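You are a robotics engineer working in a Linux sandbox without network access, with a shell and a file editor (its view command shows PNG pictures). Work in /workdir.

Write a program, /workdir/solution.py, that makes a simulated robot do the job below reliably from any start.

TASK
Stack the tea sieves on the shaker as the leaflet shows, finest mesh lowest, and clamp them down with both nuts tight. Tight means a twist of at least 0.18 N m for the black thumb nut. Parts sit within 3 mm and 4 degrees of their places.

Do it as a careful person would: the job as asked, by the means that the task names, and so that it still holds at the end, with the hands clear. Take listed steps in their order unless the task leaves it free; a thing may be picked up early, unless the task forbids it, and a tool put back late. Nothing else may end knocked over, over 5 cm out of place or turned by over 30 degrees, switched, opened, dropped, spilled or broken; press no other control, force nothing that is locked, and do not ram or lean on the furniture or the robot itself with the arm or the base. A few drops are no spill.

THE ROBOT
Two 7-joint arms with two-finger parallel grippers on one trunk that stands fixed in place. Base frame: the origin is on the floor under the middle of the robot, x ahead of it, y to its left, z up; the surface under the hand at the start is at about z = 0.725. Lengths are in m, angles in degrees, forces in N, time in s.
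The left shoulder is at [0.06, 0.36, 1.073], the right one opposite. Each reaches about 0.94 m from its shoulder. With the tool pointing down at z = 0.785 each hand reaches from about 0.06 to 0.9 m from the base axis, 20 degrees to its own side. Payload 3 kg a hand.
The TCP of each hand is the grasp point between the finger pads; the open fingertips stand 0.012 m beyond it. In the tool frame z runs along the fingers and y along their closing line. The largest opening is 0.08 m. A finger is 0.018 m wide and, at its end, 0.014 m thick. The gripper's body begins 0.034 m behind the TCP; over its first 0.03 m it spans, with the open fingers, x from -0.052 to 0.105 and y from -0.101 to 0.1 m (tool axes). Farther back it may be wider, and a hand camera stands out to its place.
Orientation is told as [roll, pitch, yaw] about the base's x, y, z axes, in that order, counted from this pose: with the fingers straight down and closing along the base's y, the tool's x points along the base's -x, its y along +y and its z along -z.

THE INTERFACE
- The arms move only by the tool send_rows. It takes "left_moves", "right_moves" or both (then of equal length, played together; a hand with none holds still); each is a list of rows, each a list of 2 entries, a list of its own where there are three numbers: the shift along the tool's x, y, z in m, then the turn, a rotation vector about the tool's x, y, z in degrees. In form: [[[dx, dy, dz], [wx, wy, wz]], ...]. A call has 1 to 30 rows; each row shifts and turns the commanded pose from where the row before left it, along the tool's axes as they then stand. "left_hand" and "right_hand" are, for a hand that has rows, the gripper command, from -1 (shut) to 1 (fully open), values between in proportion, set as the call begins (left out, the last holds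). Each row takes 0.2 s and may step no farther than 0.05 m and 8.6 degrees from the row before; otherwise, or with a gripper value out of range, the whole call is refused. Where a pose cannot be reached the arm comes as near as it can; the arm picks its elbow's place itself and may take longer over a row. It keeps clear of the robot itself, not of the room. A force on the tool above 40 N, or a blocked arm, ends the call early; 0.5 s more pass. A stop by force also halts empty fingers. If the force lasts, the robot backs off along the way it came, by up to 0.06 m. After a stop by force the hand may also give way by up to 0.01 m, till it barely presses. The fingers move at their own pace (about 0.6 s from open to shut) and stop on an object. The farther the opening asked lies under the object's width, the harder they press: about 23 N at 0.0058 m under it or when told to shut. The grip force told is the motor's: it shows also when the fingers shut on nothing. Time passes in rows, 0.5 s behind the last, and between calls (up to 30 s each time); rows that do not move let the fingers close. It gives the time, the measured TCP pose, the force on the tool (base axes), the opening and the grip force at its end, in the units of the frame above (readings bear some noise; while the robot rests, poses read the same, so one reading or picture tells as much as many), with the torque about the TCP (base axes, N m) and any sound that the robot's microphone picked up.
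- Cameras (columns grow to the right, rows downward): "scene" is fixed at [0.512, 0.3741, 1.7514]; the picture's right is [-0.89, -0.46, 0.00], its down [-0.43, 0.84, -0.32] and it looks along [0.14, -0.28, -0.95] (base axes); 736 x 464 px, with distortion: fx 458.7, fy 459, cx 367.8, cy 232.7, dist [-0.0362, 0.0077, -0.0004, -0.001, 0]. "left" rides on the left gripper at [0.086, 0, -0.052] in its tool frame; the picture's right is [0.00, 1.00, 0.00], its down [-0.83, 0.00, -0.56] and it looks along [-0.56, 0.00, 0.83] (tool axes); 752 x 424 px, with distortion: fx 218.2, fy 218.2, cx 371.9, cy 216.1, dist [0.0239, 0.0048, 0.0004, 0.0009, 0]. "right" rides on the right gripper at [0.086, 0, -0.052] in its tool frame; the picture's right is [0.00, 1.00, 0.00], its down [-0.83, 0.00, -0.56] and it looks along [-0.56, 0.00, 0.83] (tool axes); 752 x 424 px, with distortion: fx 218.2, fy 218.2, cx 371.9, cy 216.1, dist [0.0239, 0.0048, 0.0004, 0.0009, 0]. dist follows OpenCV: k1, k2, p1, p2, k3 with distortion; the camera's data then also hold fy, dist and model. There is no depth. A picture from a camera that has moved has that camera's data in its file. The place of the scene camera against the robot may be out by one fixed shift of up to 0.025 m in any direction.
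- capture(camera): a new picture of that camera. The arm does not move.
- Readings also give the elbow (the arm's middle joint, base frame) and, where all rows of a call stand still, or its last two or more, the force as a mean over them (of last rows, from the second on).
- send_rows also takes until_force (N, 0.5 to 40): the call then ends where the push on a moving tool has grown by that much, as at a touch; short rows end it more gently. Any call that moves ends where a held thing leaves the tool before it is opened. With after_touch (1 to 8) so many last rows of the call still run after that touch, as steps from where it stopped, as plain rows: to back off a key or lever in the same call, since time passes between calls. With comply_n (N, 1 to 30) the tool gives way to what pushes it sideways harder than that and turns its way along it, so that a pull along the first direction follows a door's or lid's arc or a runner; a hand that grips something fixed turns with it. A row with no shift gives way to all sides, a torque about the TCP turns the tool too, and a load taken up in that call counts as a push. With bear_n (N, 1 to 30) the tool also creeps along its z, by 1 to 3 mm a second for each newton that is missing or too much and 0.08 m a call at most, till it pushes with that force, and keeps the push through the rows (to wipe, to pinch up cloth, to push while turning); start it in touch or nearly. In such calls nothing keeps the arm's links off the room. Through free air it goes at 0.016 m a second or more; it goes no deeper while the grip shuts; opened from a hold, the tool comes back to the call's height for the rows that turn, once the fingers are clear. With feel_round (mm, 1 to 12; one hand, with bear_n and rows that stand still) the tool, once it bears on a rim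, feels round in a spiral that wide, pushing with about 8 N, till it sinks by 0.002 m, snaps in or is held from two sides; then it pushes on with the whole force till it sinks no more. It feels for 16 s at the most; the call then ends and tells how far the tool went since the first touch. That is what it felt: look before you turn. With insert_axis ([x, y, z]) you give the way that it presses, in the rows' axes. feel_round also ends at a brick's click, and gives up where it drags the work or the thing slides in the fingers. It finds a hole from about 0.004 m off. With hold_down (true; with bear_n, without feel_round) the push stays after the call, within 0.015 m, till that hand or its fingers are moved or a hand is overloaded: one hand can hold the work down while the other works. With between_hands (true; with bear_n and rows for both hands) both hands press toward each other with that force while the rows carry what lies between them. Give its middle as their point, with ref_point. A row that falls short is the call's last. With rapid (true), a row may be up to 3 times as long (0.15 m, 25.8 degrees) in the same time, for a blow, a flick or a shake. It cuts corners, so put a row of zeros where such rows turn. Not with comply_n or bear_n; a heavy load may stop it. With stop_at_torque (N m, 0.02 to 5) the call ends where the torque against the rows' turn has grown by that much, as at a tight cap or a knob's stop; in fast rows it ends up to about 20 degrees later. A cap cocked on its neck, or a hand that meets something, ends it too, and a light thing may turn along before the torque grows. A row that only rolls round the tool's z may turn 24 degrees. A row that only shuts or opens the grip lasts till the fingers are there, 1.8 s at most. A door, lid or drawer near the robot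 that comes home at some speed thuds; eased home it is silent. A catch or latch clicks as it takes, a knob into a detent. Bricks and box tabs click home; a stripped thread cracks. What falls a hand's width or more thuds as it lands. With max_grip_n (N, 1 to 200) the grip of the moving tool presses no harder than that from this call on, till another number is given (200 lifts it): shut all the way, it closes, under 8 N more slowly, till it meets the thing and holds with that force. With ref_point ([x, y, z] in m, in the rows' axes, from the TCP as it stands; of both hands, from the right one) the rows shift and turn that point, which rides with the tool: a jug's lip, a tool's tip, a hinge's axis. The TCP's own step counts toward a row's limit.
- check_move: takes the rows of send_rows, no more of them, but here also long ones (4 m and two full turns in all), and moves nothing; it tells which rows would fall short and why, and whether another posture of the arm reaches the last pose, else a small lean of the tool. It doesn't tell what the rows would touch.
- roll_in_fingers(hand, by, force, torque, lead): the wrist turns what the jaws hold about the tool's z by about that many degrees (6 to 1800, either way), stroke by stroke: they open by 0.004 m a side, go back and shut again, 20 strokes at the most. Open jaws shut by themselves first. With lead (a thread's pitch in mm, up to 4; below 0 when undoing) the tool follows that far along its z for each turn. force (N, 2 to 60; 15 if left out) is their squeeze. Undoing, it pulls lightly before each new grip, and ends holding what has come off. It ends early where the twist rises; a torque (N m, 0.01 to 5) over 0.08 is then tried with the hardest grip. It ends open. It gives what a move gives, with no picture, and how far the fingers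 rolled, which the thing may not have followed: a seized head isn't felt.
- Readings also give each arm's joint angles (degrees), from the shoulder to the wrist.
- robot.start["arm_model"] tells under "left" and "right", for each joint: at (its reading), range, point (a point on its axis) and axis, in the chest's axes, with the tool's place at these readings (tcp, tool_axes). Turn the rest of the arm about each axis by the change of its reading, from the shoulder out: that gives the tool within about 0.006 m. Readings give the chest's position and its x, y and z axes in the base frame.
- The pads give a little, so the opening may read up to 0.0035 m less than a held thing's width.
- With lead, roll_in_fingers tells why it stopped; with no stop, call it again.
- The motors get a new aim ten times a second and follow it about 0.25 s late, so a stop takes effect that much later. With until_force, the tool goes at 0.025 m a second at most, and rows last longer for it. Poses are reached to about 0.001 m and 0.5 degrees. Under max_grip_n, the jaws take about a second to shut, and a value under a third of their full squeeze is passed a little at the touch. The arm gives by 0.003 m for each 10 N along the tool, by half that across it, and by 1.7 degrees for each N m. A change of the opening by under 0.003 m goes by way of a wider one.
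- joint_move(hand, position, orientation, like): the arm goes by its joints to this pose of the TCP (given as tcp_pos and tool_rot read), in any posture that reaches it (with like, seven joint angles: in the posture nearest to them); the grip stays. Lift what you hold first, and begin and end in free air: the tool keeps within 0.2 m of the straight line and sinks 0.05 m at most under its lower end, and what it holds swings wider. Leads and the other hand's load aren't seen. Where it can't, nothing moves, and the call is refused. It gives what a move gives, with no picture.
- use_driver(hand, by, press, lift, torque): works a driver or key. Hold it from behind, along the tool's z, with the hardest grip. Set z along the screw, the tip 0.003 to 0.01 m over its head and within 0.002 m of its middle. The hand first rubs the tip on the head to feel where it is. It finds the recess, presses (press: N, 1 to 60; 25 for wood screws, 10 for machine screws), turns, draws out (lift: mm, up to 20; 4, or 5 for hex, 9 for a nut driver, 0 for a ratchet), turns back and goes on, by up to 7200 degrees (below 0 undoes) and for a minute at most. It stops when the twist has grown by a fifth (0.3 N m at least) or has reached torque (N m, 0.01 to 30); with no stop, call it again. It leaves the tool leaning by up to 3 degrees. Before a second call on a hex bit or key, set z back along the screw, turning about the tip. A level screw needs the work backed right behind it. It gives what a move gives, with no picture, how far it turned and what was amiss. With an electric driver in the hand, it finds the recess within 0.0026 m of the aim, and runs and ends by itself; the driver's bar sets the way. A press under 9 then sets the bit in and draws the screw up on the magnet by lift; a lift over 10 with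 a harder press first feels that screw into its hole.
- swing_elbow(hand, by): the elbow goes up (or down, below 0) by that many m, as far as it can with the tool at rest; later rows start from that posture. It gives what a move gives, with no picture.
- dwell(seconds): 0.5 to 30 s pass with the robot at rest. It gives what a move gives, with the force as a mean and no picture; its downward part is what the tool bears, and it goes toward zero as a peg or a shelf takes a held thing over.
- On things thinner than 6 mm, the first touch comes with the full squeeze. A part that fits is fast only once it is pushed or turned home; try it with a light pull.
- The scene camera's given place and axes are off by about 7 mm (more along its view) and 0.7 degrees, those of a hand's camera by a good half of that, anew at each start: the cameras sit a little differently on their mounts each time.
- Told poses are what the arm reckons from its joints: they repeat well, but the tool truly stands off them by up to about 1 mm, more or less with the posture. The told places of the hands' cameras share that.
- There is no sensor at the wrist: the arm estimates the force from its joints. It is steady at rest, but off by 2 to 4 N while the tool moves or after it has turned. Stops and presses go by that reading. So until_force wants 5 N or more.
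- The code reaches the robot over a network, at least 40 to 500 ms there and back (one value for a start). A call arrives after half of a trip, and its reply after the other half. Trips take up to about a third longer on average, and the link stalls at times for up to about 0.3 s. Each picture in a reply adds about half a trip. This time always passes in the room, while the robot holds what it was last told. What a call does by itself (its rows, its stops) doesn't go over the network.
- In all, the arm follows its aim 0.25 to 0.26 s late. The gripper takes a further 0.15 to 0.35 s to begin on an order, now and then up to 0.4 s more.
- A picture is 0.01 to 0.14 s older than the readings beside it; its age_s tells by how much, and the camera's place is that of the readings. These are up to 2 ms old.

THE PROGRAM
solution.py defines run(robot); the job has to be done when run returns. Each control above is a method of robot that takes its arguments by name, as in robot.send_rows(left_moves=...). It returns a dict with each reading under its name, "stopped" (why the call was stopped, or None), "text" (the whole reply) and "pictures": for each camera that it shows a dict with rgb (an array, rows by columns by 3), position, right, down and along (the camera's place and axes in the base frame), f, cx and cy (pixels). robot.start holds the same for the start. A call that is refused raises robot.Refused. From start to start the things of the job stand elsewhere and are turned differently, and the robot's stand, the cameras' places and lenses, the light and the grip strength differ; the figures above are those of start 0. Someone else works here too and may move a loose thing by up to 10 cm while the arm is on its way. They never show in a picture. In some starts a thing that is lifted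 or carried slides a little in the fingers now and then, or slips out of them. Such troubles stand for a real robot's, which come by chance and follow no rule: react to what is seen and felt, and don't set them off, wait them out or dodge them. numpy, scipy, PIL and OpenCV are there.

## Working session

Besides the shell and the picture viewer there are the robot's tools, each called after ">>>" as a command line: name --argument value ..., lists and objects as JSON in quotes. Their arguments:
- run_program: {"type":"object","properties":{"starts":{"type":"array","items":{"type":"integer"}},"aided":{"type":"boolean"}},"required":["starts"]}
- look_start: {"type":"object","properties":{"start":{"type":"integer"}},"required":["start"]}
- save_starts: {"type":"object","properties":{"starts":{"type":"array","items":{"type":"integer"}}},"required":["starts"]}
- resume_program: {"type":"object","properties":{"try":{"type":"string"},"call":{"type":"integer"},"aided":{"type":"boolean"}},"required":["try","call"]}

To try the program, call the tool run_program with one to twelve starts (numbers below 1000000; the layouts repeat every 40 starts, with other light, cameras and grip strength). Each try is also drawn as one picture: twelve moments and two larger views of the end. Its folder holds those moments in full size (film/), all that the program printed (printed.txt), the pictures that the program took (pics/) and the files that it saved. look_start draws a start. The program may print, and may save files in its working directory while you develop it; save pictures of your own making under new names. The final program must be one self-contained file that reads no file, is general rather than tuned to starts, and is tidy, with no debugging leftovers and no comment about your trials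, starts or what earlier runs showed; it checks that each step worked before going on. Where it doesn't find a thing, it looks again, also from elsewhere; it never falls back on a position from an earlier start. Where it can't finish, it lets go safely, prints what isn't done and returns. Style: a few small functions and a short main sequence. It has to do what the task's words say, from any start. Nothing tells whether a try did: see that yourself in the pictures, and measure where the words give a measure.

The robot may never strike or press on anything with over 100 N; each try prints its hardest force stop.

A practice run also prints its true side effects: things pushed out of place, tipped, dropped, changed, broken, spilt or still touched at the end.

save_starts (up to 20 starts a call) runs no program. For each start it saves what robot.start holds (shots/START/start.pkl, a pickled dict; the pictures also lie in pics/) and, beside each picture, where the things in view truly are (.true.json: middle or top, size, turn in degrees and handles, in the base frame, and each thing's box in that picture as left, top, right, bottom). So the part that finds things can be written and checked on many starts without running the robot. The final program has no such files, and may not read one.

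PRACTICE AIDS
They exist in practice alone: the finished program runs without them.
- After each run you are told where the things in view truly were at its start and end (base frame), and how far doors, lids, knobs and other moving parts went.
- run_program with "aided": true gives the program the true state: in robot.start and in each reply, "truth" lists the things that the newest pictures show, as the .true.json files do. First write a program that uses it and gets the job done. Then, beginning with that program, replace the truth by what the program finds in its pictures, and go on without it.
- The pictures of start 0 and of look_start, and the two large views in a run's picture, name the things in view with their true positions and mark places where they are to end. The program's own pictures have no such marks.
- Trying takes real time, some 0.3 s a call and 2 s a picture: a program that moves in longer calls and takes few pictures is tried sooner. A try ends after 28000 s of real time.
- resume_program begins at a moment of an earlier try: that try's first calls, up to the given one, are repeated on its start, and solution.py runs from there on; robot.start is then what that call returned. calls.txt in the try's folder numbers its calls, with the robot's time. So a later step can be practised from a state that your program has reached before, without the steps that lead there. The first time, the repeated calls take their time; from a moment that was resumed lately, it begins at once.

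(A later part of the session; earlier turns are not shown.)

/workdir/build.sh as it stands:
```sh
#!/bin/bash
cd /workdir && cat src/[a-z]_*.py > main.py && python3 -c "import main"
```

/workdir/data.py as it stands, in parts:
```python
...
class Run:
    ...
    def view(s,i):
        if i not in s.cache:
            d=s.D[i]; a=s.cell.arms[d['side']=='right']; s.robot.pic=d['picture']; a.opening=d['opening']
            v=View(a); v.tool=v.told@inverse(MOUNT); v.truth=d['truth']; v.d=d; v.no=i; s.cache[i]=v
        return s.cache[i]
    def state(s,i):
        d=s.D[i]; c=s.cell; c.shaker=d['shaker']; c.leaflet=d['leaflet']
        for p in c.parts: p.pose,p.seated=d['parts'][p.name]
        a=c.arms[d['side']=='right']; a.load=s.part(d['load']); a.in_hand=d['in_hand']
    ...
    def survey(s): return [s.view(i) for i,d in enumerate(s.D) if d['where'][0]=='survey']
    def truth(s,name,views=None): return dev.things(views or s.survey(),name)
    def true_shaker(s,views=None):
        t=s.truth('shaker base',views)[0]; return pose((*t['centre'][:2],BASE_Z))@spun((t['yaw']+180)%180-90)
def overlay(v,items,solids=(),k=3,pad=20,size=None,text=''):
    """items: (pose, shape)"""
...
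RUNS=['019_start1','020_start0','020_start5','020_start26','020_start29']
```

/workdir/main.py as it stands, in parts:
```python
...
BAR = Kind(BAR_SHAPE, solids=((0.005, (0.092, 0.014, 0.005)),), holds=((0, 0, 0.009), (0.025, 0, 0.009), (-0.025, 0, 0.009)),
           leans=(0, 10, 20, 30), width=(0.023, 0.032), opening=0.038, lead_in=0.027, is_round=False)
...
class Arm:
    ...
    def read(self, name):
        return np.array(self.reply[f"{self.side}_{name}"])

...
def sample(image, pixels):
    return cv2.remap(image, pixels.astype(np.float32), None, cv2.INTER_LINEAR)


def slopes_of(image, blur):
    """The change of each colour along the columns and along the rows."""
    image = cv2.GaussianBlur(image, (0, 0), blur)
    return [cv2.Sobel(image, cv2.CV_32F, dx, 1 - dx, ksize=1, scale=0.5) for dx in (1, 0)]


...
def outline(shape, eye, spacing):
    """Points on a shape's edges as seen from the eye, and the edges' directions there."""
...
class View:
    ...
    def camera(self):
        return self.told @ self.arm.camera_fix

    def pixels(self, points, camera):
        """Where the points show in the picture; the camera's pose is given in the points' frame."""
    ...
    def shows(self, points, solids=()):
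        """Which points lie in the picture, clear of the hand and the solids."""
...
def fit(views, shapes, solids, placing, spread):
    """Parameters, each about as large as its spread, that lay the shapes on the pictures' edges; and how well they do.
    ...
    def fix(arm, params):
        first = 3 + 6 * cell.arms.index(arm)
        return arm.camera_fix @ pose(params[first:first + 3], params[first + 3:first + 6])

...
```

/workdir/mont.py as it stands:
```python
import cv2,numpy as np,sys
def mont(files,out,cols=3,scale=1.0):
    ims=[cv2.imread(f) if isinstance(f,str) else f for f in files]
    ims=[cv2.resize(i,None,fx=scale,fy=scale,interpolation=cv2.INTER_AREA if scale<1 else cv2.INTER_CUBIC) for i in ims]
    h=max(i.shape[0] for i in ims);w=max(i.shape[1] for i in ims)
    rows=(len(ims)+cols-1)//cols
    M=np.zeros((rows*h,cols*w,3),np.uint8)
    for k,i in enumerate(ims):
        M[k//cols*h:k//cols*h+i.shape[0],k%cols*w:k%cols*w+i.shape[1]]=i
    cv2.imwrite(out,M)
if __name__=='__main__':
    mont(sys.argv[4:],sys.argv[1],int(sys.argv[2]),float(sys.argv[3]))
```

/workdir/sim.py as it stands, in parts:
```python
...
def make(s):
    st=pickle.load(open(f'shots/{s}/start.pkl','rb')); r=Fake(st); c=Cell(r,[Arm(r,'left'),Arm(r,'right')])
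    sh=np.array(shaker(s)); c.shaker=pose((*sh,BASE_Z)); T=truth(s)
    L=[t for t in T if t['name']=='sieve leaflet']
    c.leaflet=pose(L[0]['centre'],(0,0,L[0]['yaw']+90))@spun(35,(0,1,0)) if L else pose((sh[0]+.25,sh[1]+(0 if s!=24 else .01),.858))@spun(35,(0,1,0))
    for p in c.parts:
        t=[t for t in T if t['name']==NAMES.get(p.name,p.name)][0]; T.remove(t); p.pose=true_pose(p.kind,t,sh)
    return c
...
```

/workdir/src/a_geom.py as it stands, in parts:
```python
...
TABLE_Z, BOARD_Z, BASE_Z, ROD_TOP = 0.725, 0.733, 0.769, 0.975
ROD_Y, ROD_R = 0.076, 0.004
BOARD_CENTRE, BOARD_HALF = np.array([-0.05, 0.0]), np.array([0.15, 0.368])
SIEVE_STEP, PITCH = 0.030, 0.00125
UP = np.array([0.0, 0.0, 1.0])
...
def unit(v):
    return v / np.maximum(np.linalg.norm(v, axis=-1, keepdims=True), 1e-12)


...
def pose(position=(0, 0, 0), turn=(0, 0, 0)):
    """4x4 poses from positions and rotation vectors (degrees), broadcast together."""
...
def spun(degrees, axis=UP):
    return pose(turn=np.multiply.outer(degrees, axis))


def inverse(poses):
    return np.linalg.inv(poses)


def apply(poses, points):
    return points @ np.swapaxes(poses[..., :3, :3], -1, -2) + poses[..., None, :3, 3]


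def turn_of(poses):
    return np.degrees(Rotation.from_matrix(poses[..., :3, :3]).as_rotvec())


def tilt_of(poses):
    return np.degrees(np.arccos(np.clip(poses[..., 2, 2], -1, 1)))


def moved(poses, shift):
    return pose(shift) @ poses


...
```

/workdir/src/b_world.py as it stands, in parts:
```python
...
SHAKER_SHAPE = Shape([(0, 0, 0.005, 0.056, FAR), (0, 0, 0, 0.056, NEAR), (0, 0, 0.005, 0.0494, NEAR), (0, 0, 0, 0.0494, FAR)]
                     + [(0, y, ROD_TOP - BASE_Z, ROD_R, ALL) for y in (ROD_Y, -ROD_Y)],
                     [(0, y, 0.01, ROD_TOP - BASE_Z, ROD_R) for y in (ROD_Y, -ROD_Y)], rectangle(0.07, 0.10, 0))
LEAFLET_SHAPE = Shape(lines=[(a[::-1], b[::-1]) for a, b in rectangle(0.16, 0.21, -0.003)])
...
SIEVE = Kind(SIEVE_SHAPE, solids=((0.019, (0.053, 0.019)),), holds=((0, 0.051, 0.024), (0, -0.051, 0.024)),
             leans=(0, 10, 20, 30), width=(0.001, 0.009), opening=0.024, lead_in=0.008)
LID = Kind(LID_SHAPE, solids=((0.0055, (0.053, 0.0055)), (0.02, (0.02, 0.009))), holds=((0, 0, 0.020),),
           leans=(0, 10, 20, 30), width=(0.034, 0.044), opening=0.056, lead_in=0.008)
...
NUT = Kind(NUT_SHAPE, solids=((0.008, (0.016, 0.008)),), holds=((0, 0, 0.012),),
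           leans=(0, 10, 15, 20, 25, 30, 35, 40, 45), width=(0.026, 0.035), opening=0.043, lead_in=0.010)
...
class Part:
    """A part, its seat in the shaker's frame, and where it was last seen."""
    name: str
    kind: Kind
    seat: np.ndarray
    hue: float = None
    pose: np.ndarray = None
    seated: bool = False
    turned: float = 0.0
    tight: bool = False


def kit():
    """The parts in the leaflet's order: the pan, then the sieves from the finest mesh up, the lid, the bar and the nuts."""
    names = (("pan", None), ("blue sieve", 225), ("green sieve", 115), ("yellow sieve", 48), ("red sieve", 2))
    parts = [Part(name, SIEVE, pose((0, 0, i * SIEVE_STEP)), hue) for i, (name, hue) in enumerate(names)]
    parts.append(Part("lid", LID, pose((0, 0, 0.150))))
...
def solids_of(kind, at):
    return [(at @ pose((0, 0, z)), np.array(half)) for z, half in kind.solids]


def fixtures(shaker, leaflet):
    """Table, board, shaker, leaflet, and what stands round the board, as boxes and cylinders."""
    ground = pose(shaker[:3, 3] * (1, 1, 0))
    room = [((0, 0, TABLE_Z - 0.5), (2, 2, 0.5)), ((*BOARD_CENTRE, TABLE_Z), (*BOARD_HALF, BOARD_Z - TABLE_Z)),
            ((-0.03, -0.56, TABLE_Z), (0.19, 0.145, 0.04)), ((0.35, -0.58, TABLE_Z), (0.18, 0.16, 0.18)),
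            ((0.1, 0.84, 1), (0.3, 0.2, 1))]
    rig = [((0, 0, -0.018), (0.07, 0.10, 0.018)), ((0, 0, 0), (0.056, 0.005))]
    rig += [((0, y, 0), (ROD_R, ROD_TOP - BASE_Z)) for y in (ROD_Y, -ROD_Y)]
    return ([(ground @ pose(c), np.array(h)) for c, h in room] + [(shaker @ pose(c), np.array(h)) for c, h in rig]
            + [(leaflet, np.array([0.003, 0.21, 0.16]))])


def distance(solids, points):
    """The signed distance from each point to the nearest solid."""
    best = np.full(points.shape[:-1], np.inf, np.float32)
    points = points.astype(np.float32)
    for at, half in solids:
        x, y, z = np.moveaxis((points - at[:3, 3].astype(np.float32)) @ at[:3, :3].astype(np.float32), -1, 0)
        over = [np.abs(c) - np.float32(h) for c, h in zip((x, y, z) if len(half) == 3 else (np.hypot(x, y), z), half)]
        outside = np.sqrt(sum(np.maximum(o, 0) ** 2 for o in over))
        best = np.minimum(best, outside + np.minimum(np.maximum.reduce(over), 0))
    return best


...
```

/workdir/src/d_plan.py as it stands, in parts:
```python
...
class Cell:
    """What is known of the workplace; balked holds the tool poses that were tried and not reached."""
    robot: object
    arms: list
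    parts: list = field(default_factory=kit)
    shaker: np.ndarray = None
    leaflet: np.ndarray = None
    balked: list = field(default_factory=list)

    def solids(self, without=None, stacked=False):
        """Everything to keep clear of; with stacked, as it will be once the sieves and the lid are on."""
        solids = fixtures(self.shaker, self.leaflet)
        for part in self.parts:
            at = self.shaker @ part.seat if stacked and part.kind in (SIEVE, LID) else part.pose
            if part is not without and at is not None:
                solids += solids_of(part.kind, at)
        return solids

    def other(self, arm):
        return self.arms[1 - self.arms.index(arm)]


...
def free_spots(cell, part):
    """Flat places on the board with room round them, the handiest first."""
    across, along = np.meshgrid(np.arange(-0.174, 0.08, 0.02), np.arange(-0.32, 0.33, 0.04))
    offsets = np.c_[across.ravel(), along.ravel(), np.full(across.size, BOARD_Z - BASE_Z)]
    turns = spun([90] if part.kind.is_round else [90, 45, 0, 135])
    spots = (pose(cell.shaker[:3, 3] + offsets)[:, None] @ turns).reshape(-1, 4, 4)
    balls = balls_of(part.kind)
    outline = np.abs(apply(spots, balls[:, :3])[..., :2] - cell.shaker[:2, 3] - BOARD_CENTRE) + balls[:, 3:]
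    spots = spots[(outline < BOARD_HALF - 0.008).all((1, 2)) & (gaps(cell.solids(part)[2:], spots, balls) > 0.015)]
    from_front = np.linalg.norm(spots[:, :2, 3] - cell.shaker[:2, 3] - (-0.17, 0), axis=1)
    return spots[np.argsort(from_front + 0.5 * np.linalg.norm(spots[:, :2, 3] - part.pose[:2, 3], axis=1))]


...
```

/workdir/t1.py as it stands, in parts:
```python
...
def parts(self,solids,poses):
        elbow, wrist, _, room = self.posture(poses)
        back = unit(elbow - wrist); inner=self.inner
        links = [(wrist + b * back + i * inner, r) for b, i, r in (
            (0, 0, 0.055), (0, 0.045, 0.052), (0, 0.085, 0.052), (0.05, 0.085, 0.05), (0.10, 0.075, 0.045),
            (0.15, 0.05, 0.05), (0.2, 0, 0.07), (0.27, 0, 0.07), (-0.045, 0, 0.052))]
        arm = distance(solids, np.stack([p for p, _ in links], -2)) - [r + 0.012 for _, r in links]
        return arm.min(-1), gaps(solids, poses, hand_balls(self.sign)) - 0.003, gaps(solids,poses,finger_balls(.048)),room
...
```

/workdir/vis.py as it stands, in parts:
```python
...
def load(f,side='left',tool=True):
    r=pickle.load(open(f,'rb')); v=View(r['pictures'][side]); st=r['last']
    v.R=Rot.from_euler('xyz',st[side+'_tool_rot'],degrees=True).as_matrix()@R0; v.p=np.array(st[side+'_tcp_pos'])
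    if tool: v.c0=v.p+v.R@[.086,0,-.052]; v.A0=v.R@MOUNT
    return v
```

View /workdir/v/019_start1.png

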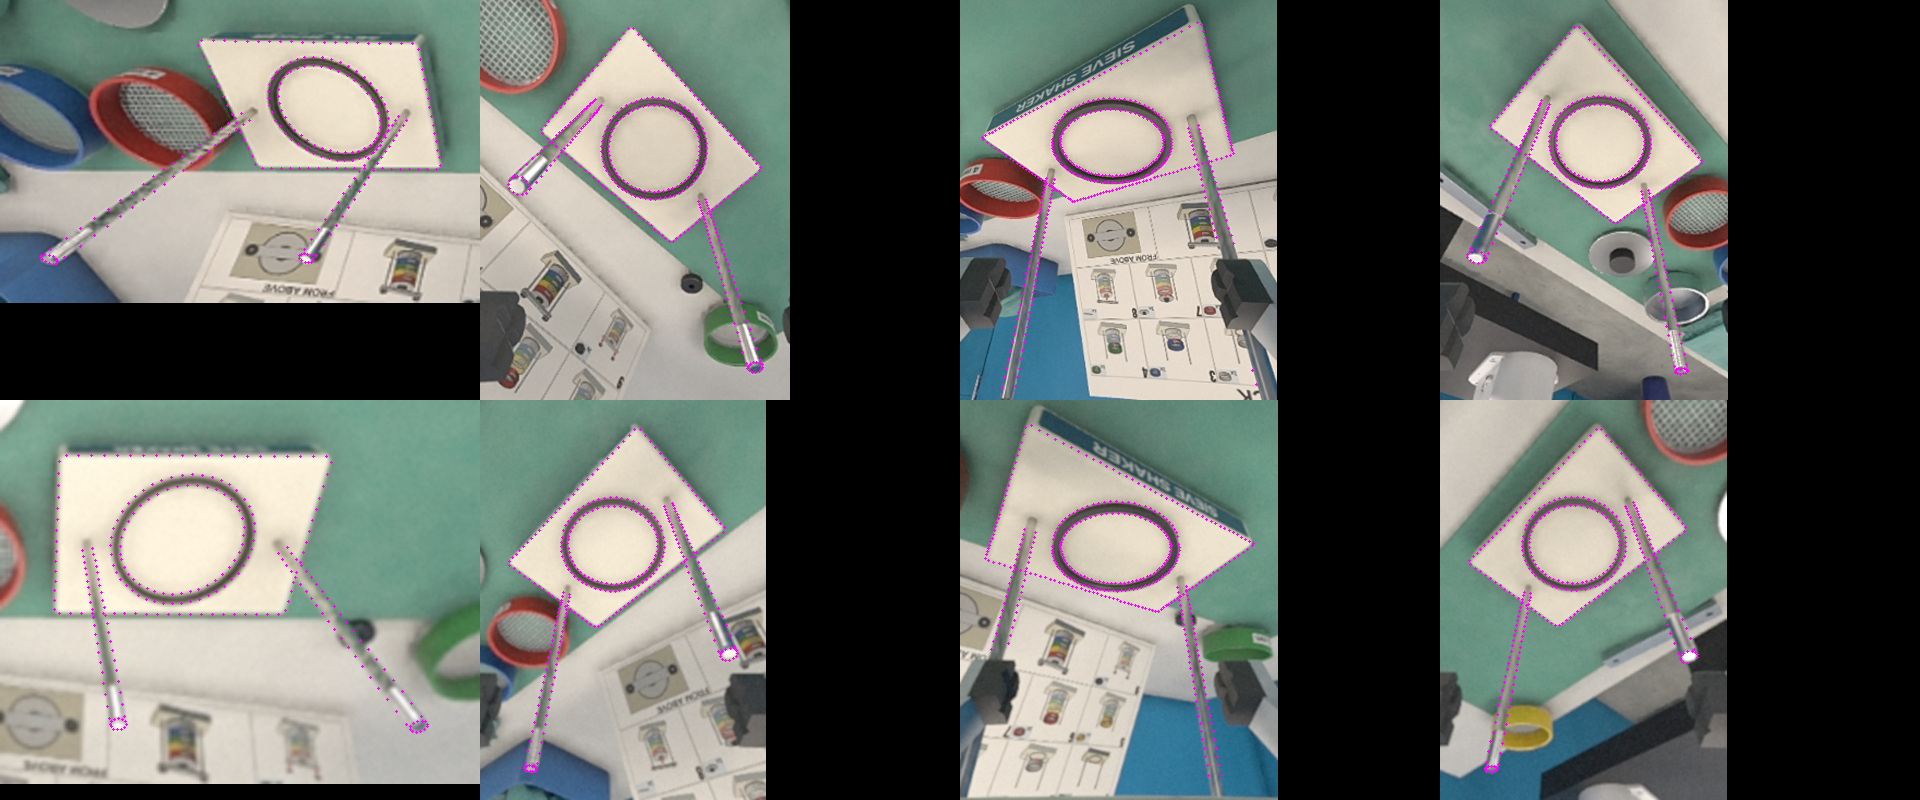

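```bash
cd /workdir; python3 - <<'EOF'
s=open('src/b_world.py').read()
i=s.index("def fixtures"); j=s.index("def distance")
s=s[:i]+'''def room_round(shaker):
    """The table and the board, then what stands round them, as boxes."""
    boxes = [((0, 0, TABLE_Z - 0.5), (2, 2, 0.5)), ((*BOARD_CENTRE, TABLE_Z), (*BOARD_HALF, BOARD_Z - TABLE_Z)),
             ((-0.03, -0.56, TABLE_Z), (0.19, 0.145, 0.04)), ((0.35, -0.58, TABLE_Z), (0.18, 0.16, 0.18)),
             ((0.1, 0.84, 1), (0.3, 0.2, 1))]
    return [(pose(shaker[:3, 3] * (1, 1, 0) + centre), np.array(half)) for centre, half in boxes]


def shaker_solids(shaker):
    rig = [((0, 0, -0.018), (0.07, 0.10, 0.018)), ((0, 0, 0.0025), (0.056, 0.0025))]
    rig += [((0, y, 0.103), (ROD_R, 0.103)) for y in (ROD_Y, -ROD_Y)]
    return [(shaker @ pose(centre), np.array(half)) for centre, half in rig]


'''+s[j:]
s=s.replace('''    tight: bool = False
''','''    tight: bool = False

    @property
    def place(self):
        """The seat, less the way that a nut has gone down its thread."""
        return moved(self.seat, -UP * min(self.turned * PITCH / 360, THREAD_RUN))
''')
open('src/b_world.py','w').write(s)
s=open('src/a_geom.py').read()
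s=s.replace("SIEVE_STEP, PITCH = 0.030, 0.00125","SIEVE_STEP, PITCH, THREAD_RUN = 0.030, 0.00125, 0.0078")
open('src/a_geom.py','w').write(s)
s=open('src/d_plan.py').read()
i=s.index("    def solids(self"); j=s.index("    def other")
s=s[:i]+'''    def solids(self, without=None, stacked=False, shaker=None):
        """Everything to keep clear of, table and board first; with stacked, as it will be once the sieves and the lid are on."""
        shaker = self.shaker if shaker is None else shaker
        solids = self.room + shaker_solids(shaker) + [(self.leaflet, np.array([0.003, 0.21, 0.16]))] * (self.leaflet is not None)
        for part in self.parts:
            at = shaker @ part.place if part.seated or stacked and part.kind in (SIEVE, LID) else part.pose
            if part is not without and at is not None:
                solids += solids_of(part.kind, at)
        return solids

'''+s[j:]
s=s.replace("    shaker: np.ndarray = None\n","    room: list = field(default_factory=list)\n    shaker: np.ndarray = None\n")
s=s.replace("    spots = (pose(cell.shaker[:3, 3] + offsets)[:, None]","    spots = (pose(board + offsets)[:, None]")
s=s.replace('''    across, along = np.meshgrid(np.arange(-0.174, 0.08, 0.02), np.arange(-0.32, 0.33, 0.04))
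    offsets = np.c_[across.ravel(), along.ravel(), np.full(across.size, BOARD_Z - BASE_Z)]
''','''    board = cell.room[1][0][:3, 3]
    across, along = np.meshgrid(np.arange(-0.124, 0.13, 0.02), np.arange(-0.32, 0.33, 0.04))
    offsets = np.c_[across.ravel(), along.ravel(), np.full(across.size, BOARD_Z - TABLE_Z)]
''')
s=s.replace("outline = np.abs(apply(spots, balls[:, :3])[..., :2] - cell.shaker[:2, 3] - BOARD_CENTRE)","extent = np.abs(apply(spots, balls[:, :3]) - board)[..., :2]").replace("spots[(outline <","spots[(extent <")
open('src/d_plan.py','w').write(s)
s=open('sim.py').read()
s=s.replace("c.shaker=pose((*sh,BASE_Z));","c.shaker=pose((*sh,BASE_Z)); c.room=room_round(c.shaker);")
open('sim.py','w').write(s)
s=open('data.py').read()
s=s.replace("c.leaflet=d['leaflet']\n","c.leaflet=d['leaflet']; c.room=room_round(s.true_shaker())\n")
open('data.py','w').write(s)
EOF
cat > src/f_see.py <<'EOF'


# ---------------------------------------------------------------- finding things

GRID = 0.002


def nudged(at, params, pivot=0.0):
    """The pose shifted, and turned about a point on its axis, along the base's axes."""
    centre = at[:3, 3] + pivot * at[:3, 2]
    return pose(centre + params[:3], params[3:6]) @ pose(-centre) @ at


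def slid(at, params):
    return nudged(at, (params[0], params[1], 0, 0, 0, params[2]))


def plan_of(view, points):
    """The picture laid out on a level grid of points: its edges' doubled directions, and where it tells anything."""
    flat = points.reshape(-1, 3)
    gx, gy = slopes_of(sample(view.image, view.pixels(points, view.camera)), 0.8)
    seen = view.shows(flat) & (unit(view.camera[:3, 3] - flat)[:, 2] > 0.5)
    seen = cv2.erode(seen.reshape(points.shape[:2]).astype(np.float32), np.ones((3, 3)))
    xx, yy, xy = (gx * gx).sum(2), (gy * gy).sum(2), (gx * gy).sum(2)
    return np.dstack([xx - yy, 2 * xy, xx + yy + 0.03 ** 2]) * (seen / (xx + yy + 0.03 ** 2))[..., None]


def candidates(views, shape, foot, level, corner, size, turns, count):
    """The likeliest places of a shape that stands at this height, by those of its edges that lie at this level."""
    x, y = np.meshgrid(*(np.arange(low, low + extent, GRID) for low, extent in zip(corner, size)))
    plan = sum(plan_of(view, np.dstack([x, y, np.full(x.shape, foot + level)])) for view in views)
    plan = cv2.GaussianBlur(plan[..., :2] / (plan[..., 2:] + 0.3), (0, 0), 1.0)
    points, ways = outline(shape, 5 * UP, GRID)
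    keep, scores = (np.abs(points[:, 2] - level) < 0.006) & (ways[:, 2] == 0), []
    for turn in spun(turns):
        columns, rows = np.rint(apply(turn, points[keep])[:, :2] / GRID).astype(int).T + 65
        dx, dy = apply(turn, ways[keep])[:, :2].T
        kernel = np.zeros((131, 131, 2), np.float32)
        np.add.at(kernel, (rows, columns), np.c_[dy * dy - dx * dx, -2 * dx * dy])
        scores.append(sum(cv2.filter2D(plan[..., i].copy(), -1, kernel[..., i], borderType=cv2.BORDER_CONSTANT) for i in (0, 1)))
    best, which = np.max(scores, 0), np.argmax(scores, 0)
    peaks = np.argwhere(best == maximum_filter(best, 15))
    peaks = peaks[np.argsort(-best[tuple(peaks.T)])[:count]]
    return [pose((x[i, j], y[i, j], foot), UP * turns[which[i, j]]) for i, j in peaks]


def fit_shaker(cell, guess, views, spread):
    shapes = [(np.eye(4), SHAKER_SHAPE)] + [(part.place, part.kind.shape) for part in cell.parts if part.seated]
    params, support = fit(views, shapes, lambda at: cell.solids(shaker=at)[2 if cell.room else 0:],
                          lambda view, p: inverse(slid(guess, p)) @ view.camera, spread)
    return slid(guess, params), support


def find_shaker(cell, views):
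    """The shaker's pose, from the picture that shows it best, or None."""
    fits = [fit_shaker(cell, guess, [view], (0.008, 0.008, 4)) for view in views
            for guess in candidates([view], SHAKER_SHAPE, BASE_Z, 0.002, (0.2, -0.6), (0.9, 1.3), np.arange(-40, 41, 8), 2)]
    at, support = max(fits, key=lambda found: found[1])
    return at if support > 0.3 else None


def calibrate(cell, arm, views):
    """Finds how the arm's camera sits on its mount, and the shaker's place, from pictures of the bare shaker."""
    for _ in range(2):
        params, support = fit(views, [(np.eye(4), SHAKER_SHAPE)], shaker_solids,
                              lambda view, p: inverse(slid(cell.shaker, p[6:])) @ view.camera @ pose(p[:3], p[3:6]),
                              (0.005, 0.005, 0.009, 0.5, 0.5, 0.5, 0.008, 0.008, 1.5))
        arm.camera_fix, cell.shaker = arm.camera_fix @ pose(params[:3], params[3:6]), slid(cell.shaker, params[6:])
    return support


def find_leaflet(cell, views):
    """The leaflet leans on its stand behind the shaker; where it can't be made out, it is taken to be as near as can be."""
    def stand(offset):
        return pose((*(cell.shaker[:2, 3] + offset), 0.858)) @ spun(35, (0, 1, 0))

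    fits = [(guess, *fit(views, [(np.eye(4), LEAFLET_SHAPE)], lambda at: shaker_solids(cell.shaker),
                         lambda view, p: inverse(slid(guess, p)) @ view.camera, (0.025, 0.04, 9)))
            for guess in map(stand, ((0.265, -0.06), (0.265, 0.02), (0.265, 0.1)))]
    guess, params, support = max(fits, key=lambda found: found[2])
    print('leaflet',support)
    return slid(guess, params) if support > 0.25 else stand((0.22, 0.02))


def fit_part(cell, part, guess, views, spread):
    """The part's pose near the guess, and how well the pictures bear it out."""
    kind, others = part.kind, cell.solids(part)[2:]
    pivot, spread = kind.solids[0][0], (*spread[:5], 0.01 if kind.is_round else spread[5])
    params, support = fit(views, [(np.eye(4), kind.shape)], lambda at: others + solids_of(kind, at),
                          lambda view, p: inverse(nudged(guess, p, pivot)) @ view.camera, spread)
    return nudged(guess, params, pivot), support


def best_views(cell, views, point, count=4):
    """The pictures that show the point from nearest and steepest."""
    seeing = [view for view in views if view.shows(point[None], cell.solids()[2:])[0]]
    return sorted(seeing, key=lambda view: np.sum((view.camera[:3, 3] - point) ** 2) / (view.camera[2, 3] - point[2]))[:count]


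def wall_colours(at, views):
    """Hue, saturation and brightness all round a sieve's wall."""
    points = apply(at, (spun(np.arange(0, 360, 6))[:, None] @ pose([(0.051, 0, 0.022), (0.051, 0, 0.032)])).reshape(-1, 4, 4)[:, :3, 3])
    colours = [sample(view.rgb / 255, view.pixels(points, view.camera)[None])[0, view.shows(points)] for view in views]
    return cv2.cvtColor(np.vstack(colours)[None], cv2.COLOR_RGB2HSV)[0]
EOF
cat > t3.py <<'EOF'
from data import *
import sys
for name in RUNS:
    R=Run(name); c=R.cell; S=R.true_shaker(); V=R.survey(); t=time.time()
    c.shaker=find_shaker(c,V[:2]); c.room=room_round(c.shaker); print(name,'coarse',(c.shaker-S)[:3,3]*1e3,turn_of(c.shaker),[fit_shaker(c,c.shaker,[v],(.008,.008,4))[1] for v in V[:2]],'%.1fs'%(time.time()-t))
    def leaf():
        L=find_leaflet(c,W); T=R.truth('sieve leaflet')[0]; print('  leaflet',(L[:3,3]-T['centre'])*1e3,np.degrees(np.arctan2(L[1,0],L[0,0]))-T['yaw']-90); return L
    W=V[:2]; leaf()
    for a in c.arms: sup=calibrate(c,a,[v for v in V if v.arm is a]); print('  cal',a.camera_fix[:3,3]*1e3,turn_of(a.camera_fix),(c.shaker-S)[:3,3]*1e3,turn_of(c.shaker)[2],sup)
    W=V; c.leaflet=leaf(); c.room=room_round(c.shaker)
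    pickle.dump([a.camera_fix for a in c.arms],open(R.dir+'/fix.pkl','wb')); ims=[]
    for part,level,turns,n in ((c.parts[0],.038,[0],8),(c.parts[5],.01,[0],4),(c.parts[6],.01,np.arange(0,180,5),4),(c.parts[7],.012,[0],6)):
        t=time.time(); C=candidates(V,part.kind.shape,.731,level,c.shaker[:2,3]-(.34,.6),(.66,1.28),turns,n); print(' ',part.name,'%.1fs'%(time.time()-t))
        TT=[t for p in c.parts if p.kind is part.kind for t in R.truth(p.name)]
        for g in C:
            W=best_views(c,V,g[:3,3]+UP*level)
            if not W: print('    no view'); continue
            tl=15 if part.kind is NUT else 7
            P,sup=fit_part(c,part,g,W,(.005,.005,.004,tl,tl,3)); ctr=P[:3,3]+P[:3,2]*TT[0]['size'][2]/2
            T=min(TT,key=lambda t:np.linalg.norm(t['centre']-ctr)); e=(ctr-T['centre'])*1e3
            ok=np.linalg.norm(e)<20
            print('    %.2f'%sup,len(W),*((T['name'],e.round(1),'tilt %.1f/%d'%(tilt_of(P),T['tilt'])) if ok else ('--',ctr)),np.median(wall_colours(P,W),0) if part.kind is SIEVE else '')
            if ok: ims.append(overlay(W[0],[(P,part.kind.shape)],solids_of(part.kind,P),size=(380,300),pad=8))
    mont(ims,f'v/{name}.png',5)
EOF
./build.sh; python3 t3.py
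```

```text
019_start1 coarse [-5.4685 -2.3838  0.    ] [ 0.      0.     -0.7076] [np.float64(0.7253658532454622), np.float64(0.5666134846369303)] 1.4s
leaflet 0.48682468861367306
  leaflet [-1.2179  0.2075  0.    ] 0.07814752233906574
  cal [-0.302  -0.3324  6.2988] [-0.0871  0.2353 -0.508 ] [-1.4295  1.1831  0.    ] 0.22267024811980995 0.676920015805634
  cal [  0.4822  -0.6517 -11.5426] [-0.2082 -0.079   0.1664] [-0.222   1.2378  0.    ] -0.4095222229403263 0.6648444480302136
leaflet 0.4489464594997531
  leaflet [-1.5688 -1.9989  0.    ] 0.026562242241567446
  pan 1.7s
    no view
    0.65 4 red sieve [-1.2  0.3 -0. ] tilt 0.5/0 [4.2004 0.6974 0.3959]
    0.57 4 blue sieve [-0.7  1.2  0.9] tilt 0.5/0 [214.9091   0.6822   0.3191]
    0.68 4 yellow sieve [-2.5  0.2  2.9] tilt 7.9/8 [45.2389  0.7881  0.5445]
    0.52 4 green sieve [ 1.4  1.7 -0.4] tilt 6.7/7 [118.3144   0.4574   0.3219]
    0.52 4 sieve pan [-1.8  1.8  0.9] tilt 0.4/0 [151.27     0.0911   0.3458]
    0.23 4 -- [ 0.6332 -0.2059  0.7484] [110.7663   0.2209   0.4004]
    0.13 4 -- [ 0.5034 -0.2131  0.751 ] [148.2846   0.3158   0.4627]
  lid 1.7s
    0.44 4 -- [ 0.6202 -0.2401  0.7419] 
    0.73 4 sieve lid [-1.7  1.2  2.8] tilt 0.2/0 
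    0.31 4 -- [0.3985 0.2705 0.7472] 
    0.27 4 -- [ 0.619  -0.369   0.7477] 
  clamp bar 2.5s
    0.54 4 clamp bar [-1.6  1.7  0.7] tilt 7.0/14 
    no view
    no view
    no view
  left nut 1.7s
    0.44 4 black thumb nut [-1.5  0.1  2.9] tilt 11.1/9 
    0.41 4 black thumb nut [ 2.3  4.8 -1.2] tilt 12.1/0 
    0.27 4 -- [ 0.4752 -0.2297  0.7358] 
    0.37 4 -- [ 0.3844 -0.107   0.735 ] 
    no view
    0.33 4 -- [0.408  0.0445 0.7386] 
020_start0 coarse [-9.2228 -3.7446  0.    ] [ 0.      0.     -0.3244] [np.float64(0.6582065683382399), np.float64(0.6762456851364584)] 1.4s
leaflet 0.5709382825282706
  leaflet [-11.5826   0.8921   0.    ] 1.7621278676020324
  cal [ 0.874   2.2591 -6.253 ] [0.1708 0.0796 0.1733] [-0.0695  0.8903  0.    ] -0.01115765270159061 0.6497646520307951
  cal [ 4.7975  2.9513 -2.0631] [-0.374  -0.3985  0.3057] [ 0.5826 -1.0456  0.    ] -0.0875600978457907 0.6590576265851551
leaflet 0.49916940416739913
  leaflet [ 0.466  -3.7751  0.    ] 0.1483662326982369
  pan 1.7s
    0.71 4 yellow sieve [0.  0.1 1.6] tilt 0.7/0 [47.2181  0.8132  0.4752]
    no view
    0.59 4 red sieve [ 0.1 -2.1  0.5] tilt 0.7/0 [4.6569 0.696  0.3652]
    0.55 4 blue sieve [-0.3 -1.2  1.1] tilt 0.4/0 [215.0481   0.6742   0.3256]
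    0.49 4 green sieve [0.7 0.4 1.2] tilt 0.3/0 [124.1788   0.5549   0.276 ]
    0.55 4 sieve pan [-1.3 -0.6  1.9] tilt 1.0/0 [141.3832   0.1299   0.3392]
    0.21 4 -- [ 0.9936 -0.091   0.7491] [41.404   0.189   0.5036]
    0.26 4 -- [ 0.6147 -0.067   0.7399] [152.0307   0.0821   0.4947]
  lid 1.9s
    0.34 4 -- [0.6938 0.2427 0.7459] 
    0.74 4 sieve lid [-0.8 -1.3  1.2] tilt 0.5/0 
    0.40 4 -- [ 0.8224 -0.1291  0.7447] 
    0.30 4 -- [ 0.85   -0.2696  0.7441] 
  clamp bar 2.4s
    0.66 4 clamp bar [-0.4 -0.3 -0.2] tilt 0.5/0 
    no view
    no view
    0.60 4 -- [ 0.6989 -0.3887  0.7368] 
  left nut 1.8s
    0.52 4 black thumb nut [-0.1  2.1 -0.4] tilt 7.6/0 
    0.62 4 black thumb nut [0.1 1.7 0.6] tilt 12.9/8 
    0.37 4 -- [0.6885 0.0335 0.7343] 
    0.37 4 -- [0.5818 0.1435 0.7358] 
    0.26 4 -- [ 0.6109 -0.0647  0.7425] 
    no view
020_start5 coarse [-4.7016  1.7339  0.    ] [0.     0.     0.6366] [np.float64(0.7251978455514364), np.float64(0.5231236982525889)] 1.5s
leaflet 0.38534088938218136
  leaflet [-4.807  -1.4989  0.    ] 0.24595190453474913
  cal [-3.0398  2.0844  0.3179] [-0.1091  0.1736  0.344 ] [-0.9712  0.7187  0.    ] 0.11779790773808703 0.670598362856713
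  cal [ -2.8827  -1.0082 -10.5743] [-0.32    0.1486  0.3588] [-0.0487 -0.0301  0.    ] -0.010098983401144743 0.6603342675549992
leaflet 0.403139026782762
  leaflet [-0.2981  4.3894  0.    ] 0.18866533034622535
  pan 1.8s
    no view
    0.66 4 red sieve [-0.7 -0.5  0.4] tilt 0.2/0 [3.6758 0.6568 0.3385]
    0.75 4 yellow sieve [-0.5  0.4  1.1] tilt 0.3/0 [50.8196  0.7853  0.5172]
    0.56 4 blue sieve [-0.6 -0.2  1.1] tilt 0.4/0 [215.5352   0.697    0.336 ]
    0.55 4 sieve pan [-0.8  0.3  1. ] tilt 0.5/0 [157.1051   0.0506   0.3848]
    0.59 4 green sieve [ 1.5  2.8 -0.5] tilt 6.3/7 [124.3581   0.5064   0.3225]
    0.21 4 -- [0.5172 0.5731 0.7429] [153.4705   0.3746   0.3999]
    0.19 4 -- [0.6558 0.5789 0.745 ] [129.0804   0.3186   0.3973]
  lid 1.7s
    0.37 4 -- [0.5253 0.5962 0.7461] 
    0.41 4 -- [0.6162 0.0615 0.7514] 
    0.75 4 sieve lid [-0.5 -0.3  2. ] tilt 0.4/0 
    0.30 4 -- [0.6736 0.6083 0.7442] 
  clamp bar 2.2s
    0.52 4 clamp bar [-1.5  0.2  0.5] tilt 2.1/0 
    no view
    no view
    no view
  left nut 1.5s
    0.62 4 black thumb nut [-1.   1.6 -0.2] tilt 0.8/0 
    0.33 4 -- [0.4458 0.3308 0.7349] 
    0.45 4 black thumb nut [-0.1 -0.  -4.9] tilt 11.5/39 
    0.33 4 -- [0.3963 0.1859 0.7357] 
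    0.26 4 -- [0.4752 0.0665 0.7428] 
    0.17 4 -- [0.6628 0.6625 0.7439] 
020_start26 coarse [-3.2632 -5.1234  0.    ] [0.    0.    0.588] [np.float64(0.7107391103090335), np.float64(0.6985262214681497)] 1.4s
leaflet 0.3334172368707527
  leaflet [-9.7499 -6.125   0.    ] -3.018492648130106
  cal [2.5349 2.6526 0.6167] [-0.013   0.1947  0.0351] [-0.2477 -0.8262  0.    ] -0.01774396074909112 0.6569552352047748
  cal [ 2.1674 -0.3418 -3.5871] [-0.4791 -0.1115 -0.4081] [-0.9453  0.1139  0.    ] 0.0360036426787315 0.6743919611662846
leaflet 0.44210684263675176
  leaflet [0.0877 4.6784 0.    ] -0.6518206479978517
  pan 1.5s
    no view
    0.68 4 red sieve [-1.3 -0.8  1.2] tilt 0.5/0 [2.9302 0.6644 0.3064]
    0.62 4 yellow sieve [-0.1 -0.7  0.9] tilt 1.2/0 [48.3149  0.7875  0.4329]
    0.57 4 blue sieve [-0.9 -1.5  0.7] tilt 0.5/0 [216.2376   0.7261   0.3022]
    0.60 4 sieve pan [-1.2  0.1  1.8] tilt 0.5/0 [194.488    0.095    0.3464]
    0.60 4 green sieve [-1.   0.   1.7] tilt 7.8/8 [127.0995   0.516    0.3001]
    0.21 4 -- [0.4938 0.4952 0.7459] [160.2965   0.3692   0.3653]
    0.19 4 -- [0.7108 0.505  0.7456] [153.7844   0.3559   0.3642]
  lid 1.5s
    0.45 4 -- [0.6714 0.0069 0.7415] 
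    0.78 4 sieve lid [-1.4 -0.6  1.9] tilt 0.4/0 
    0.33 4 -- [0.4824 0.524  0.748 ] 
    0.28 4 -- [ 0.6701 -0.1227  0.7446] 
  clamp bar 2.1s
    0.68 4 clamp bar [-1.8  0.4  1.1] tilt 0.3/0 
    no view
    no view
    0.32 4 -- [0.5418 0.1925 0.7414] 
  left nut 1.4s
    0.67 4 black thumb nut [-0.1 -0.2  3.5] tilt 3.4/0 
    0.66 4 black thumb nut [-0.8 -0.9  0.7] tilt 11.5/9 
    0.41 4 -- [0.5147 0.1137 0.7362] 
    0.31 4 -- [0.5129 0.2671 0.7358] 
    0.28 4 -- [0.5266 0.0139 0.7404] 
    0.13 3 -- [0.5406 0.7961 0.7339] 
020_start29 coarse [-8.548   0.4904  0.    ] [0.     0.     0.4377] [np.float64(0.6669315816261795), np.float64(0.5518438212793179)] 1.2s
leaflet 0.5734479408066834
  leaflet [-8.6464  0.3351  0.    ] 0.6223309889920756
  cal [-1.2208  1.2289  0.0567] [-0.2825  0.2402 -0.1393] [-1.5592 -0.5183  0.    ] 0.32571088310693147 0.6302458992288644
  cal [ -2.956    1.4299 -12.8469] [-0.0417  0.2385  0.2744] [-1.0949  0.4123  0.    ] -0.25313370890872045 0.657231709200676
leaflet 0.49634260558939947
  leaflet [-1.5561 -3.3945  0.    ] 0.49578228885731335
  pan 1.7s
    no view
    0.65 4 yellow sieve [-3.1 -1.5 -0.6] tilt 0.7/0 [48.3538  0.7302  0.541 ]
    0.56 4 red sieve [-1.9 -0.9  0.1] tilt 0.2/0 [3.8225 0.652  0.3861]
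    0.50 4 blue sieve [-2.6 -0.9  0.4] tilt 2.0/0 [215.5891   0.7027   0.3267]
    0.44 4 green sieve [-1.2 -0.1  1.9] tilt 6.1/6 [124.2747   0.4702   0.3377]
    0.43 4 sieve pan [-1.2  1.6  2.3] tilt 0.2/0 [161.3941   0.1287   0.3396]
    0.22 4 -- [ 0.9843 -0.2039  0.7473] [41.2376  0.0993  0.5762]
    0.38 4 -- [ 0.602  -0.212   0.7315] [103.5616   0.0366   0.6097]
  lid 1.7s
    0.30 4 -- [0.6766 0.2419 0.7456] 
    0.37 4 -- [ 0.8168 -0.2898  0.7442] 
    0.64 4 sieve lid [-2.3  0.8  2.2] tilt 0.7/0 
    0.28 4 -- [0.8889 0.2509 0.7459] 
  clamp bar 2.4s
    0.44 4 clamp bar [-1.5  2.4  0.5] tilt 2.2/0 
    no view
    no view
    no view
  left nut 1.9s
    0.59 4 black thumb nut [-0.3  2.1 -1.6] tilt 2.0/0 
    0.57 4 black thumb nut [-2.2  1.1 -0.9] tilt 1.0/0 
    0.35 4 -- [0.6861 0.1208 0.739 ] 
    0.28 4 -- [ 0.6002 -0.2154  0.7399] 
    0.27 4 -- [0.839  0.1411 0.7353] 
    no view
```

```bash
cd /workdir; cat > t4.py <<'EOF'
from data import *
import sys
rng=np.random.default_rng(0)
kinds=sys.argv[1].split(','); ims=[]; E={}
for name in sys.argv[2:] or RUNS:
    R=Run(name); c=R.cell
    for a,f in zip(c.arms,pickle.load(open(R.dir+'/fix.pkl','rb'))): a.camera_fix=f
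    for i,d in enumerate(R.D):
        w='/'.join(d['where'])
        if w not in('pick','pick/check_load','put/check_load','put') or not any(k in d['now'] for k in kinds): continue
        R.state(i); v=R.view(i); part=R.part(d['now']); T=R.truth(part.name,[v])
        if not T: continue
        g0=v.tool@d['in_hand'] if d['load'] else part.pose; h=T[0]['size'][2]/2
        T=min(T,key=lambda t:np.linalg.norm(t['centre']-g0[:3,3])); tl=6 if part.kind in(NUT,BAR) else 3
        g=nudged(g0,np.r_[rng.normal(size=3)*(.0015,.0015,.001),rng.normal(size=2)*tl/2,rng.normal()*1],h)
        P,sup=fit_part(c,part,g,[v],(.004,.004,.003,tl,tl,3)); e=(P[:3,3]+h*P[:3,2]-T['centre'])*1e3; et=e@v.tool[:3,:3]
        yaw=(np.degrees(np.arctan2(P[1,0],P[0,0]))-T['yaw']+90)%180-90
        txt='%s %d %s %.2f'%(name[4:],i,w,sup)
        print('%-36s'%txt,'%-12s'%part.name,'tool err',et.round(1),'tilt %.1f/%d'%(tilt_of(P),T['tilt']),'yaw %.1f'%yaw if part.kind is BAR else '')
        E.setdefault(w,[]).append(np.r_[et,sup,tilt_of(P)-T['tilt']])
        ims.append(overlay(v,[(P,part.kind.shape)],solids_of(part.kind,P)+c.solids(part)[2:],size=(380,280),pad=10,text=txt))
for w,e in E.items(): print('%-16s'%w,np.median(e,0).round(2),np.std(e,0).round(2),np.min(e,0)[3].round(2))
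mont(ims[:25],'v/a.png',5)
EOF
python3 t4.py pan,sieve | tail -90
```

```text
start1 20 pick 0.57                  pan          tool err [ 0.8  1.5 -2.3] tilt 0.2/0 
start1 21 pick/check_load 0.55       pan          tool err [ 0.6  1.  -0.9] tilt 1.1/0 
start1 22 put/check_load 0.56        pan          tool err [ 0.9  0.  -1.8] tilt 0.3/0 
start1 23 put 0.63                   pan          tool err [ 0.1  0.2 -1.6] tilt 0.5/0 
start1 24 pick 0.58                  blue sieve   tool err [ 0.4  1.1 -1.8] tilt 0.1/0 
start1 25 pick/check_load 0.52       blue sieve   tool err [ 0.4  0.3 -1.2] tilt 0.6/0 
start1 26 put/check_load 0.53        blue sieve   tool err [ 1.   0.2 -1. ] tilt 0.7/0 
start1 27 put 0.64                   blue sieve   tool err [ 0.2  0.  -1.2] tilt 0.4/0 
start1 28 pick 0.55                  green sieve  tool err [ 2.5 -0.2 -1.2] tilt 6.8/7 
start1 29 pick/check_load 0.55       green sieve  tool err [ 1.8 -0.9 -0.6] tilt 7.5/7 
start1 30 put/check_load 0.54        green sieve  tool err [ 1.9 -0.8 -1.7] tilt 0.4/0 
start1 31 put 0.60                   green sieve  tool err [ 1.6 -0.8 -1.8] tilt 0.4/0 
start1 32 pick 0.64                  yellow sieve tool err [ 1.5 -0.1 -2.1] tilt 7.7/8 
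start1 33 pick/check_load 0.55       yellow sieve tool err [ 0.9 -0.1 -1.3] tilt 8.6/9 
start1 34 put/check_load 0.58        yellow sieve tool err [ 0.2  0.7 -1.6] tilt 1.3/2 
start1 35 put 0.68                   yellow sieve tool err [ 0.3  0.7 -1.3] tilt 0.3/0 
start1 36 pick 0.61                  red sieve    tool err [ 0.3  0.7 -1.7] tilt 0.4/0 
start1 37 pick/check_load 0.59       red sieve    tool err [ 0.5  0.  -1.5] tilt 0.6/0 
start1 38 put/check_load 0.55        red sieve    tool err [ 0.3  0.3 -2.1] tilt 0.5/0 
start1 39 put 0.63                   red sieve    tool err [ 0.3  0.5 -1. ] tilt 0.4/0 
start0 14 pick 0.60                  pan          tool err [ 1.8 -0.4 -2.5] tilt 0.5/0 
start0 15 pick/check_load 0.51       pan          tool err [ 0.9 -0.2 -1.3] tilt 0.7/0 
start0 16 put/check_load 0.52        pan          tool err [ 2.  -0.5 -2.2] tilt 1.0/0 
start0 17 put 0.64                   pan          tool err [ 1.7 -0.3 -1.6] tilt 0.6/0 
start0 18 pick 0.59                  blue sieve   tool err [ 1.7 -0.1 -2.2] tilt 0.2/0 
start0 19 pick/check_load 0.52       blue sieve   tool err [ 1.5 -0.4 -2.4] tilt 0.0/0 
start0 20 put/check_load 0.53        blue sieve   tool err [ 1.8  0.1 -2.2] tilt 0.6/0 
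start0 21 put 0.61                   blue sieve   tool err [ 2.3 -0.3 -2.1] tilt 0.7/0 
start0 22 pick 0.56                  green sieve  tool err [ 1.8 -0.4 -2.1] tilt 0.5/0 
start0 23 pick/check_load 0.51       green sieve  tool err [ 2.   0.1 -2.6] tilt 0.6/0 
start0 24 put/check_load 0.51        green sieve  tool err [ 1.3 -0.5 -2.4] tilt 0.4/1 
start0 25 put 0.56                   green sieve  tool err [ 2.7  0.  -2.1] tilt 1.1/0 
start0 26 pick 0.64                  yellow sieve tool err [ 1.9 -0.4 -3. ] tilt 0.5/0 
start0 27 pick/check_load 0.58       yellow sieve tool err [ 2.4 -0.5 -2.2] tilt 0.9/0 
start0 28 put/check_load 0.58        yellow sieve tool err [ 2.1 -0.7 -3.2] tilt 0.2/0 
start0 29 put 0.59                   yellow sieve tool err [ 1.5 -0.  -2.6] tilt 0.6/0 
start0 30 pick 0.56                  red sieve    tool err [ 1.8 -0.4 -2.3] tilt 0.7/0 
start0 31 pick/check_load 0.57       red sieve    tool err [ 0.9 -0.5 -2.2] tilt 0.7/1 
start0 32 put/check_load 0.54        red sieve    tool err [ 1.8 -0.7 -2.3] tilt 0.3/1 
start0 33 put 0.57                   red sieve    tool err [ 1.7 -0.7 -2.2] tilt 0.3/0 
start5 14 pick 0.58                  pan          tool err [ 0.9 -1.4 -2.5] tilt 0.4/0 
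start5 15 pick/check_load 0.54       pan          tool err [ 1.1 -1.6 -2.7] tilt 0.5/1 
start5 16 put/check_load 0.53        pan          tool err [ 0.9 -0.9 -1.1] tilt 1.0/0 
start5 17 put 0.61                   pan          tool err [ 1.2 -1.2 -2.4] tilt 0.3/0 
start5 18 pick 0.63                  blue sieve   tool err [ 1.  -1.1 -1.9] tilt 0.5/0 
start5 19 pick/check_load 0.57       blue sieve   tool err [ 1.3 -1.7 -2.5] tilt 0.4/0 
start5 20 put/check_load 0.56        blue sieve   tool err [ 1.4 -0.9 -1.9] tilt 0.7/0 
start5 21 put 0.62                   blue sieve   tool err [ 0.2 -0.4 -2. ] tilt 0.5/0 
start5 22 pick 0.56                  green sieve  tool err [ 1.5 -0.  -2.1] tilt 6.4/7 
start5 23 pick/check_load 0.55       green sieve  tool err [ 0.8 -0.5 -2. ] tilt 6.5/6 
start5 24 put/check_load 0.49        green sieve  tool err [ 0.4 -0.3 -1.3] tilt 2.5/3 
start5 25 put 0.58                   green sieve  tool err [ 1.  -1.1 -1.7] tilt 0.6/0 
start5 26 pick 0.60                  yellow sieve tool err [ 1.9 -0.7 -1.9] tilt 0.4/0 
start5 27 pick/check_load 0.52       yellow sieve tool err [ 1.3 -0.7 -2. ] tilt 0.5/0 
start5 28 put/check_load 0.59        yellow sieve tool err [ 0.8 -0.9 -1.6] tilt 0.6/0 
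start5 29 put 0.59                   yellow sieve tool err [ 1.2 -1.3 -1.8] tilt 0.4/0 
start5 30 pick 0.59                  red sieve    tool err [ 1.3 -1.1 -1.9] tilt 0.2/0 
start5 31 pick/check_load 0.54       red sieve    tool err [ 1.3 -0.6 -2.4] tilt 0.5/1 
start5 32 put/check_load 0.57        red sieve    tool err [ 0.8 -1.4 -2.2] tilt 0.5/0 
start5 33 put 0.61                   red sieve    tool err [ 0.6 -0.5 -1.5] tilt 0.5/0 
start29 12 pick 0.06                 pan          tool err [ 58.7 -31.4  -0.9] tilt 1.3/0 
start29 15 pick 0.63                 pan          tool err [ 1.2  0.2 -3. ] tilt 0.3/0 
start29 16 pick/check_load 0.58      pan          tool err [ 1.6  1.3 -2.6] tilt 0.7/1 
start29 17 put/check_load 0.54       pan          tool err [ 1.   1.  -2.6] tilt 0.6/0 
start29 18 put 0.62                  pan          tool err [ 1.5  0.4 -2.1] tilt 0.4/0 
start29 19 pick 0.57                 blue sieve   tool err [ 0.9  0.9 -2.5] tilt 0.2/0 
start29 20 pick/check_load 0.51      blue sieve   tool err [ 1.   0.4 -2.3] tilt 0.4/0 
start29 21 put/check_load 0.52       blue sieve   tool err [ 0.9  0.4 -2.3] tilt 0.0/0 
start29 22 put 0.60                  blue sieve   tool err [ 1.  1. -2.] tilt 0.3/0 
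start29 23 pick 0.63                 green sieve  tool err [ 1.9 -1.6 -3.4] tilt 6.8/6 
start29 24 pick/check_load 0.80      green sieve  tool err [ 1.6 -1.6 -3.2] tilt 7.0/7 
start29 25 put/check_load 0.79       green sieve  tool err [ 1.4 -1.8 -3.5] tilt 3.0/3 
start29 26 put 0.59                  green sieve  tool err [ 2.  -2.  -3.3] tilt 0.6/0 
start29 27 pick 0.57                 yellow sieve tool err [ 1.6 -2.5 -3.8] tilt 0.1/0 
start29 28 pick/check_load 0.72      yellow sieve tool err [ 0.7 -3.2 -3.9] tilt 1.2/1 
start29 29 put/check_load 0.69       yellow sieve tool err [ 0.1 -2.8 -2.8] tilt 1.7/2 
start29 30 put 0.57                  yellow sieve tool err [ 0.5 -1.4 -1.9] tilt 0.6/0 
start29 31 pick 0.62                 red sieve    tool err [ 0.8  0.8 -2.7] tilt 0.1/0 
start29 32 pick/check_load 0.60      red sieve    tool err [ 0.7  0.4 -2.5] tilt 0.7/0 
start29 33 put/check_load 0.56       red sieve    tool err [ 0.3  1.  -2.5] tilt 0.0/0 
start29 34 put 0.63                  red sieve    tool err [ 0.7  0.8 -1.8] tilt 0.3/0 
pick             [ 1.53 -0.36 -2.2   0.59  0.29] [12.23  6.7   0.65  0.12  0.39] 0.06
pick/check_load  [ 1.02 -0.43 -2.25  0.55  0.45] [0.52 0.99 0.78 0.07 0.47] 0.51
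put/check_load   [ 0.96 -0.51 -2.18  0.55  0.36] [0.63 0.92 0.63 0.07 0.54] 0.49
put              [ 1.1  -0.31 -1.89  0.61  0.46] [0.74 0.8  0.5  0.03 0.19] 0.56
```

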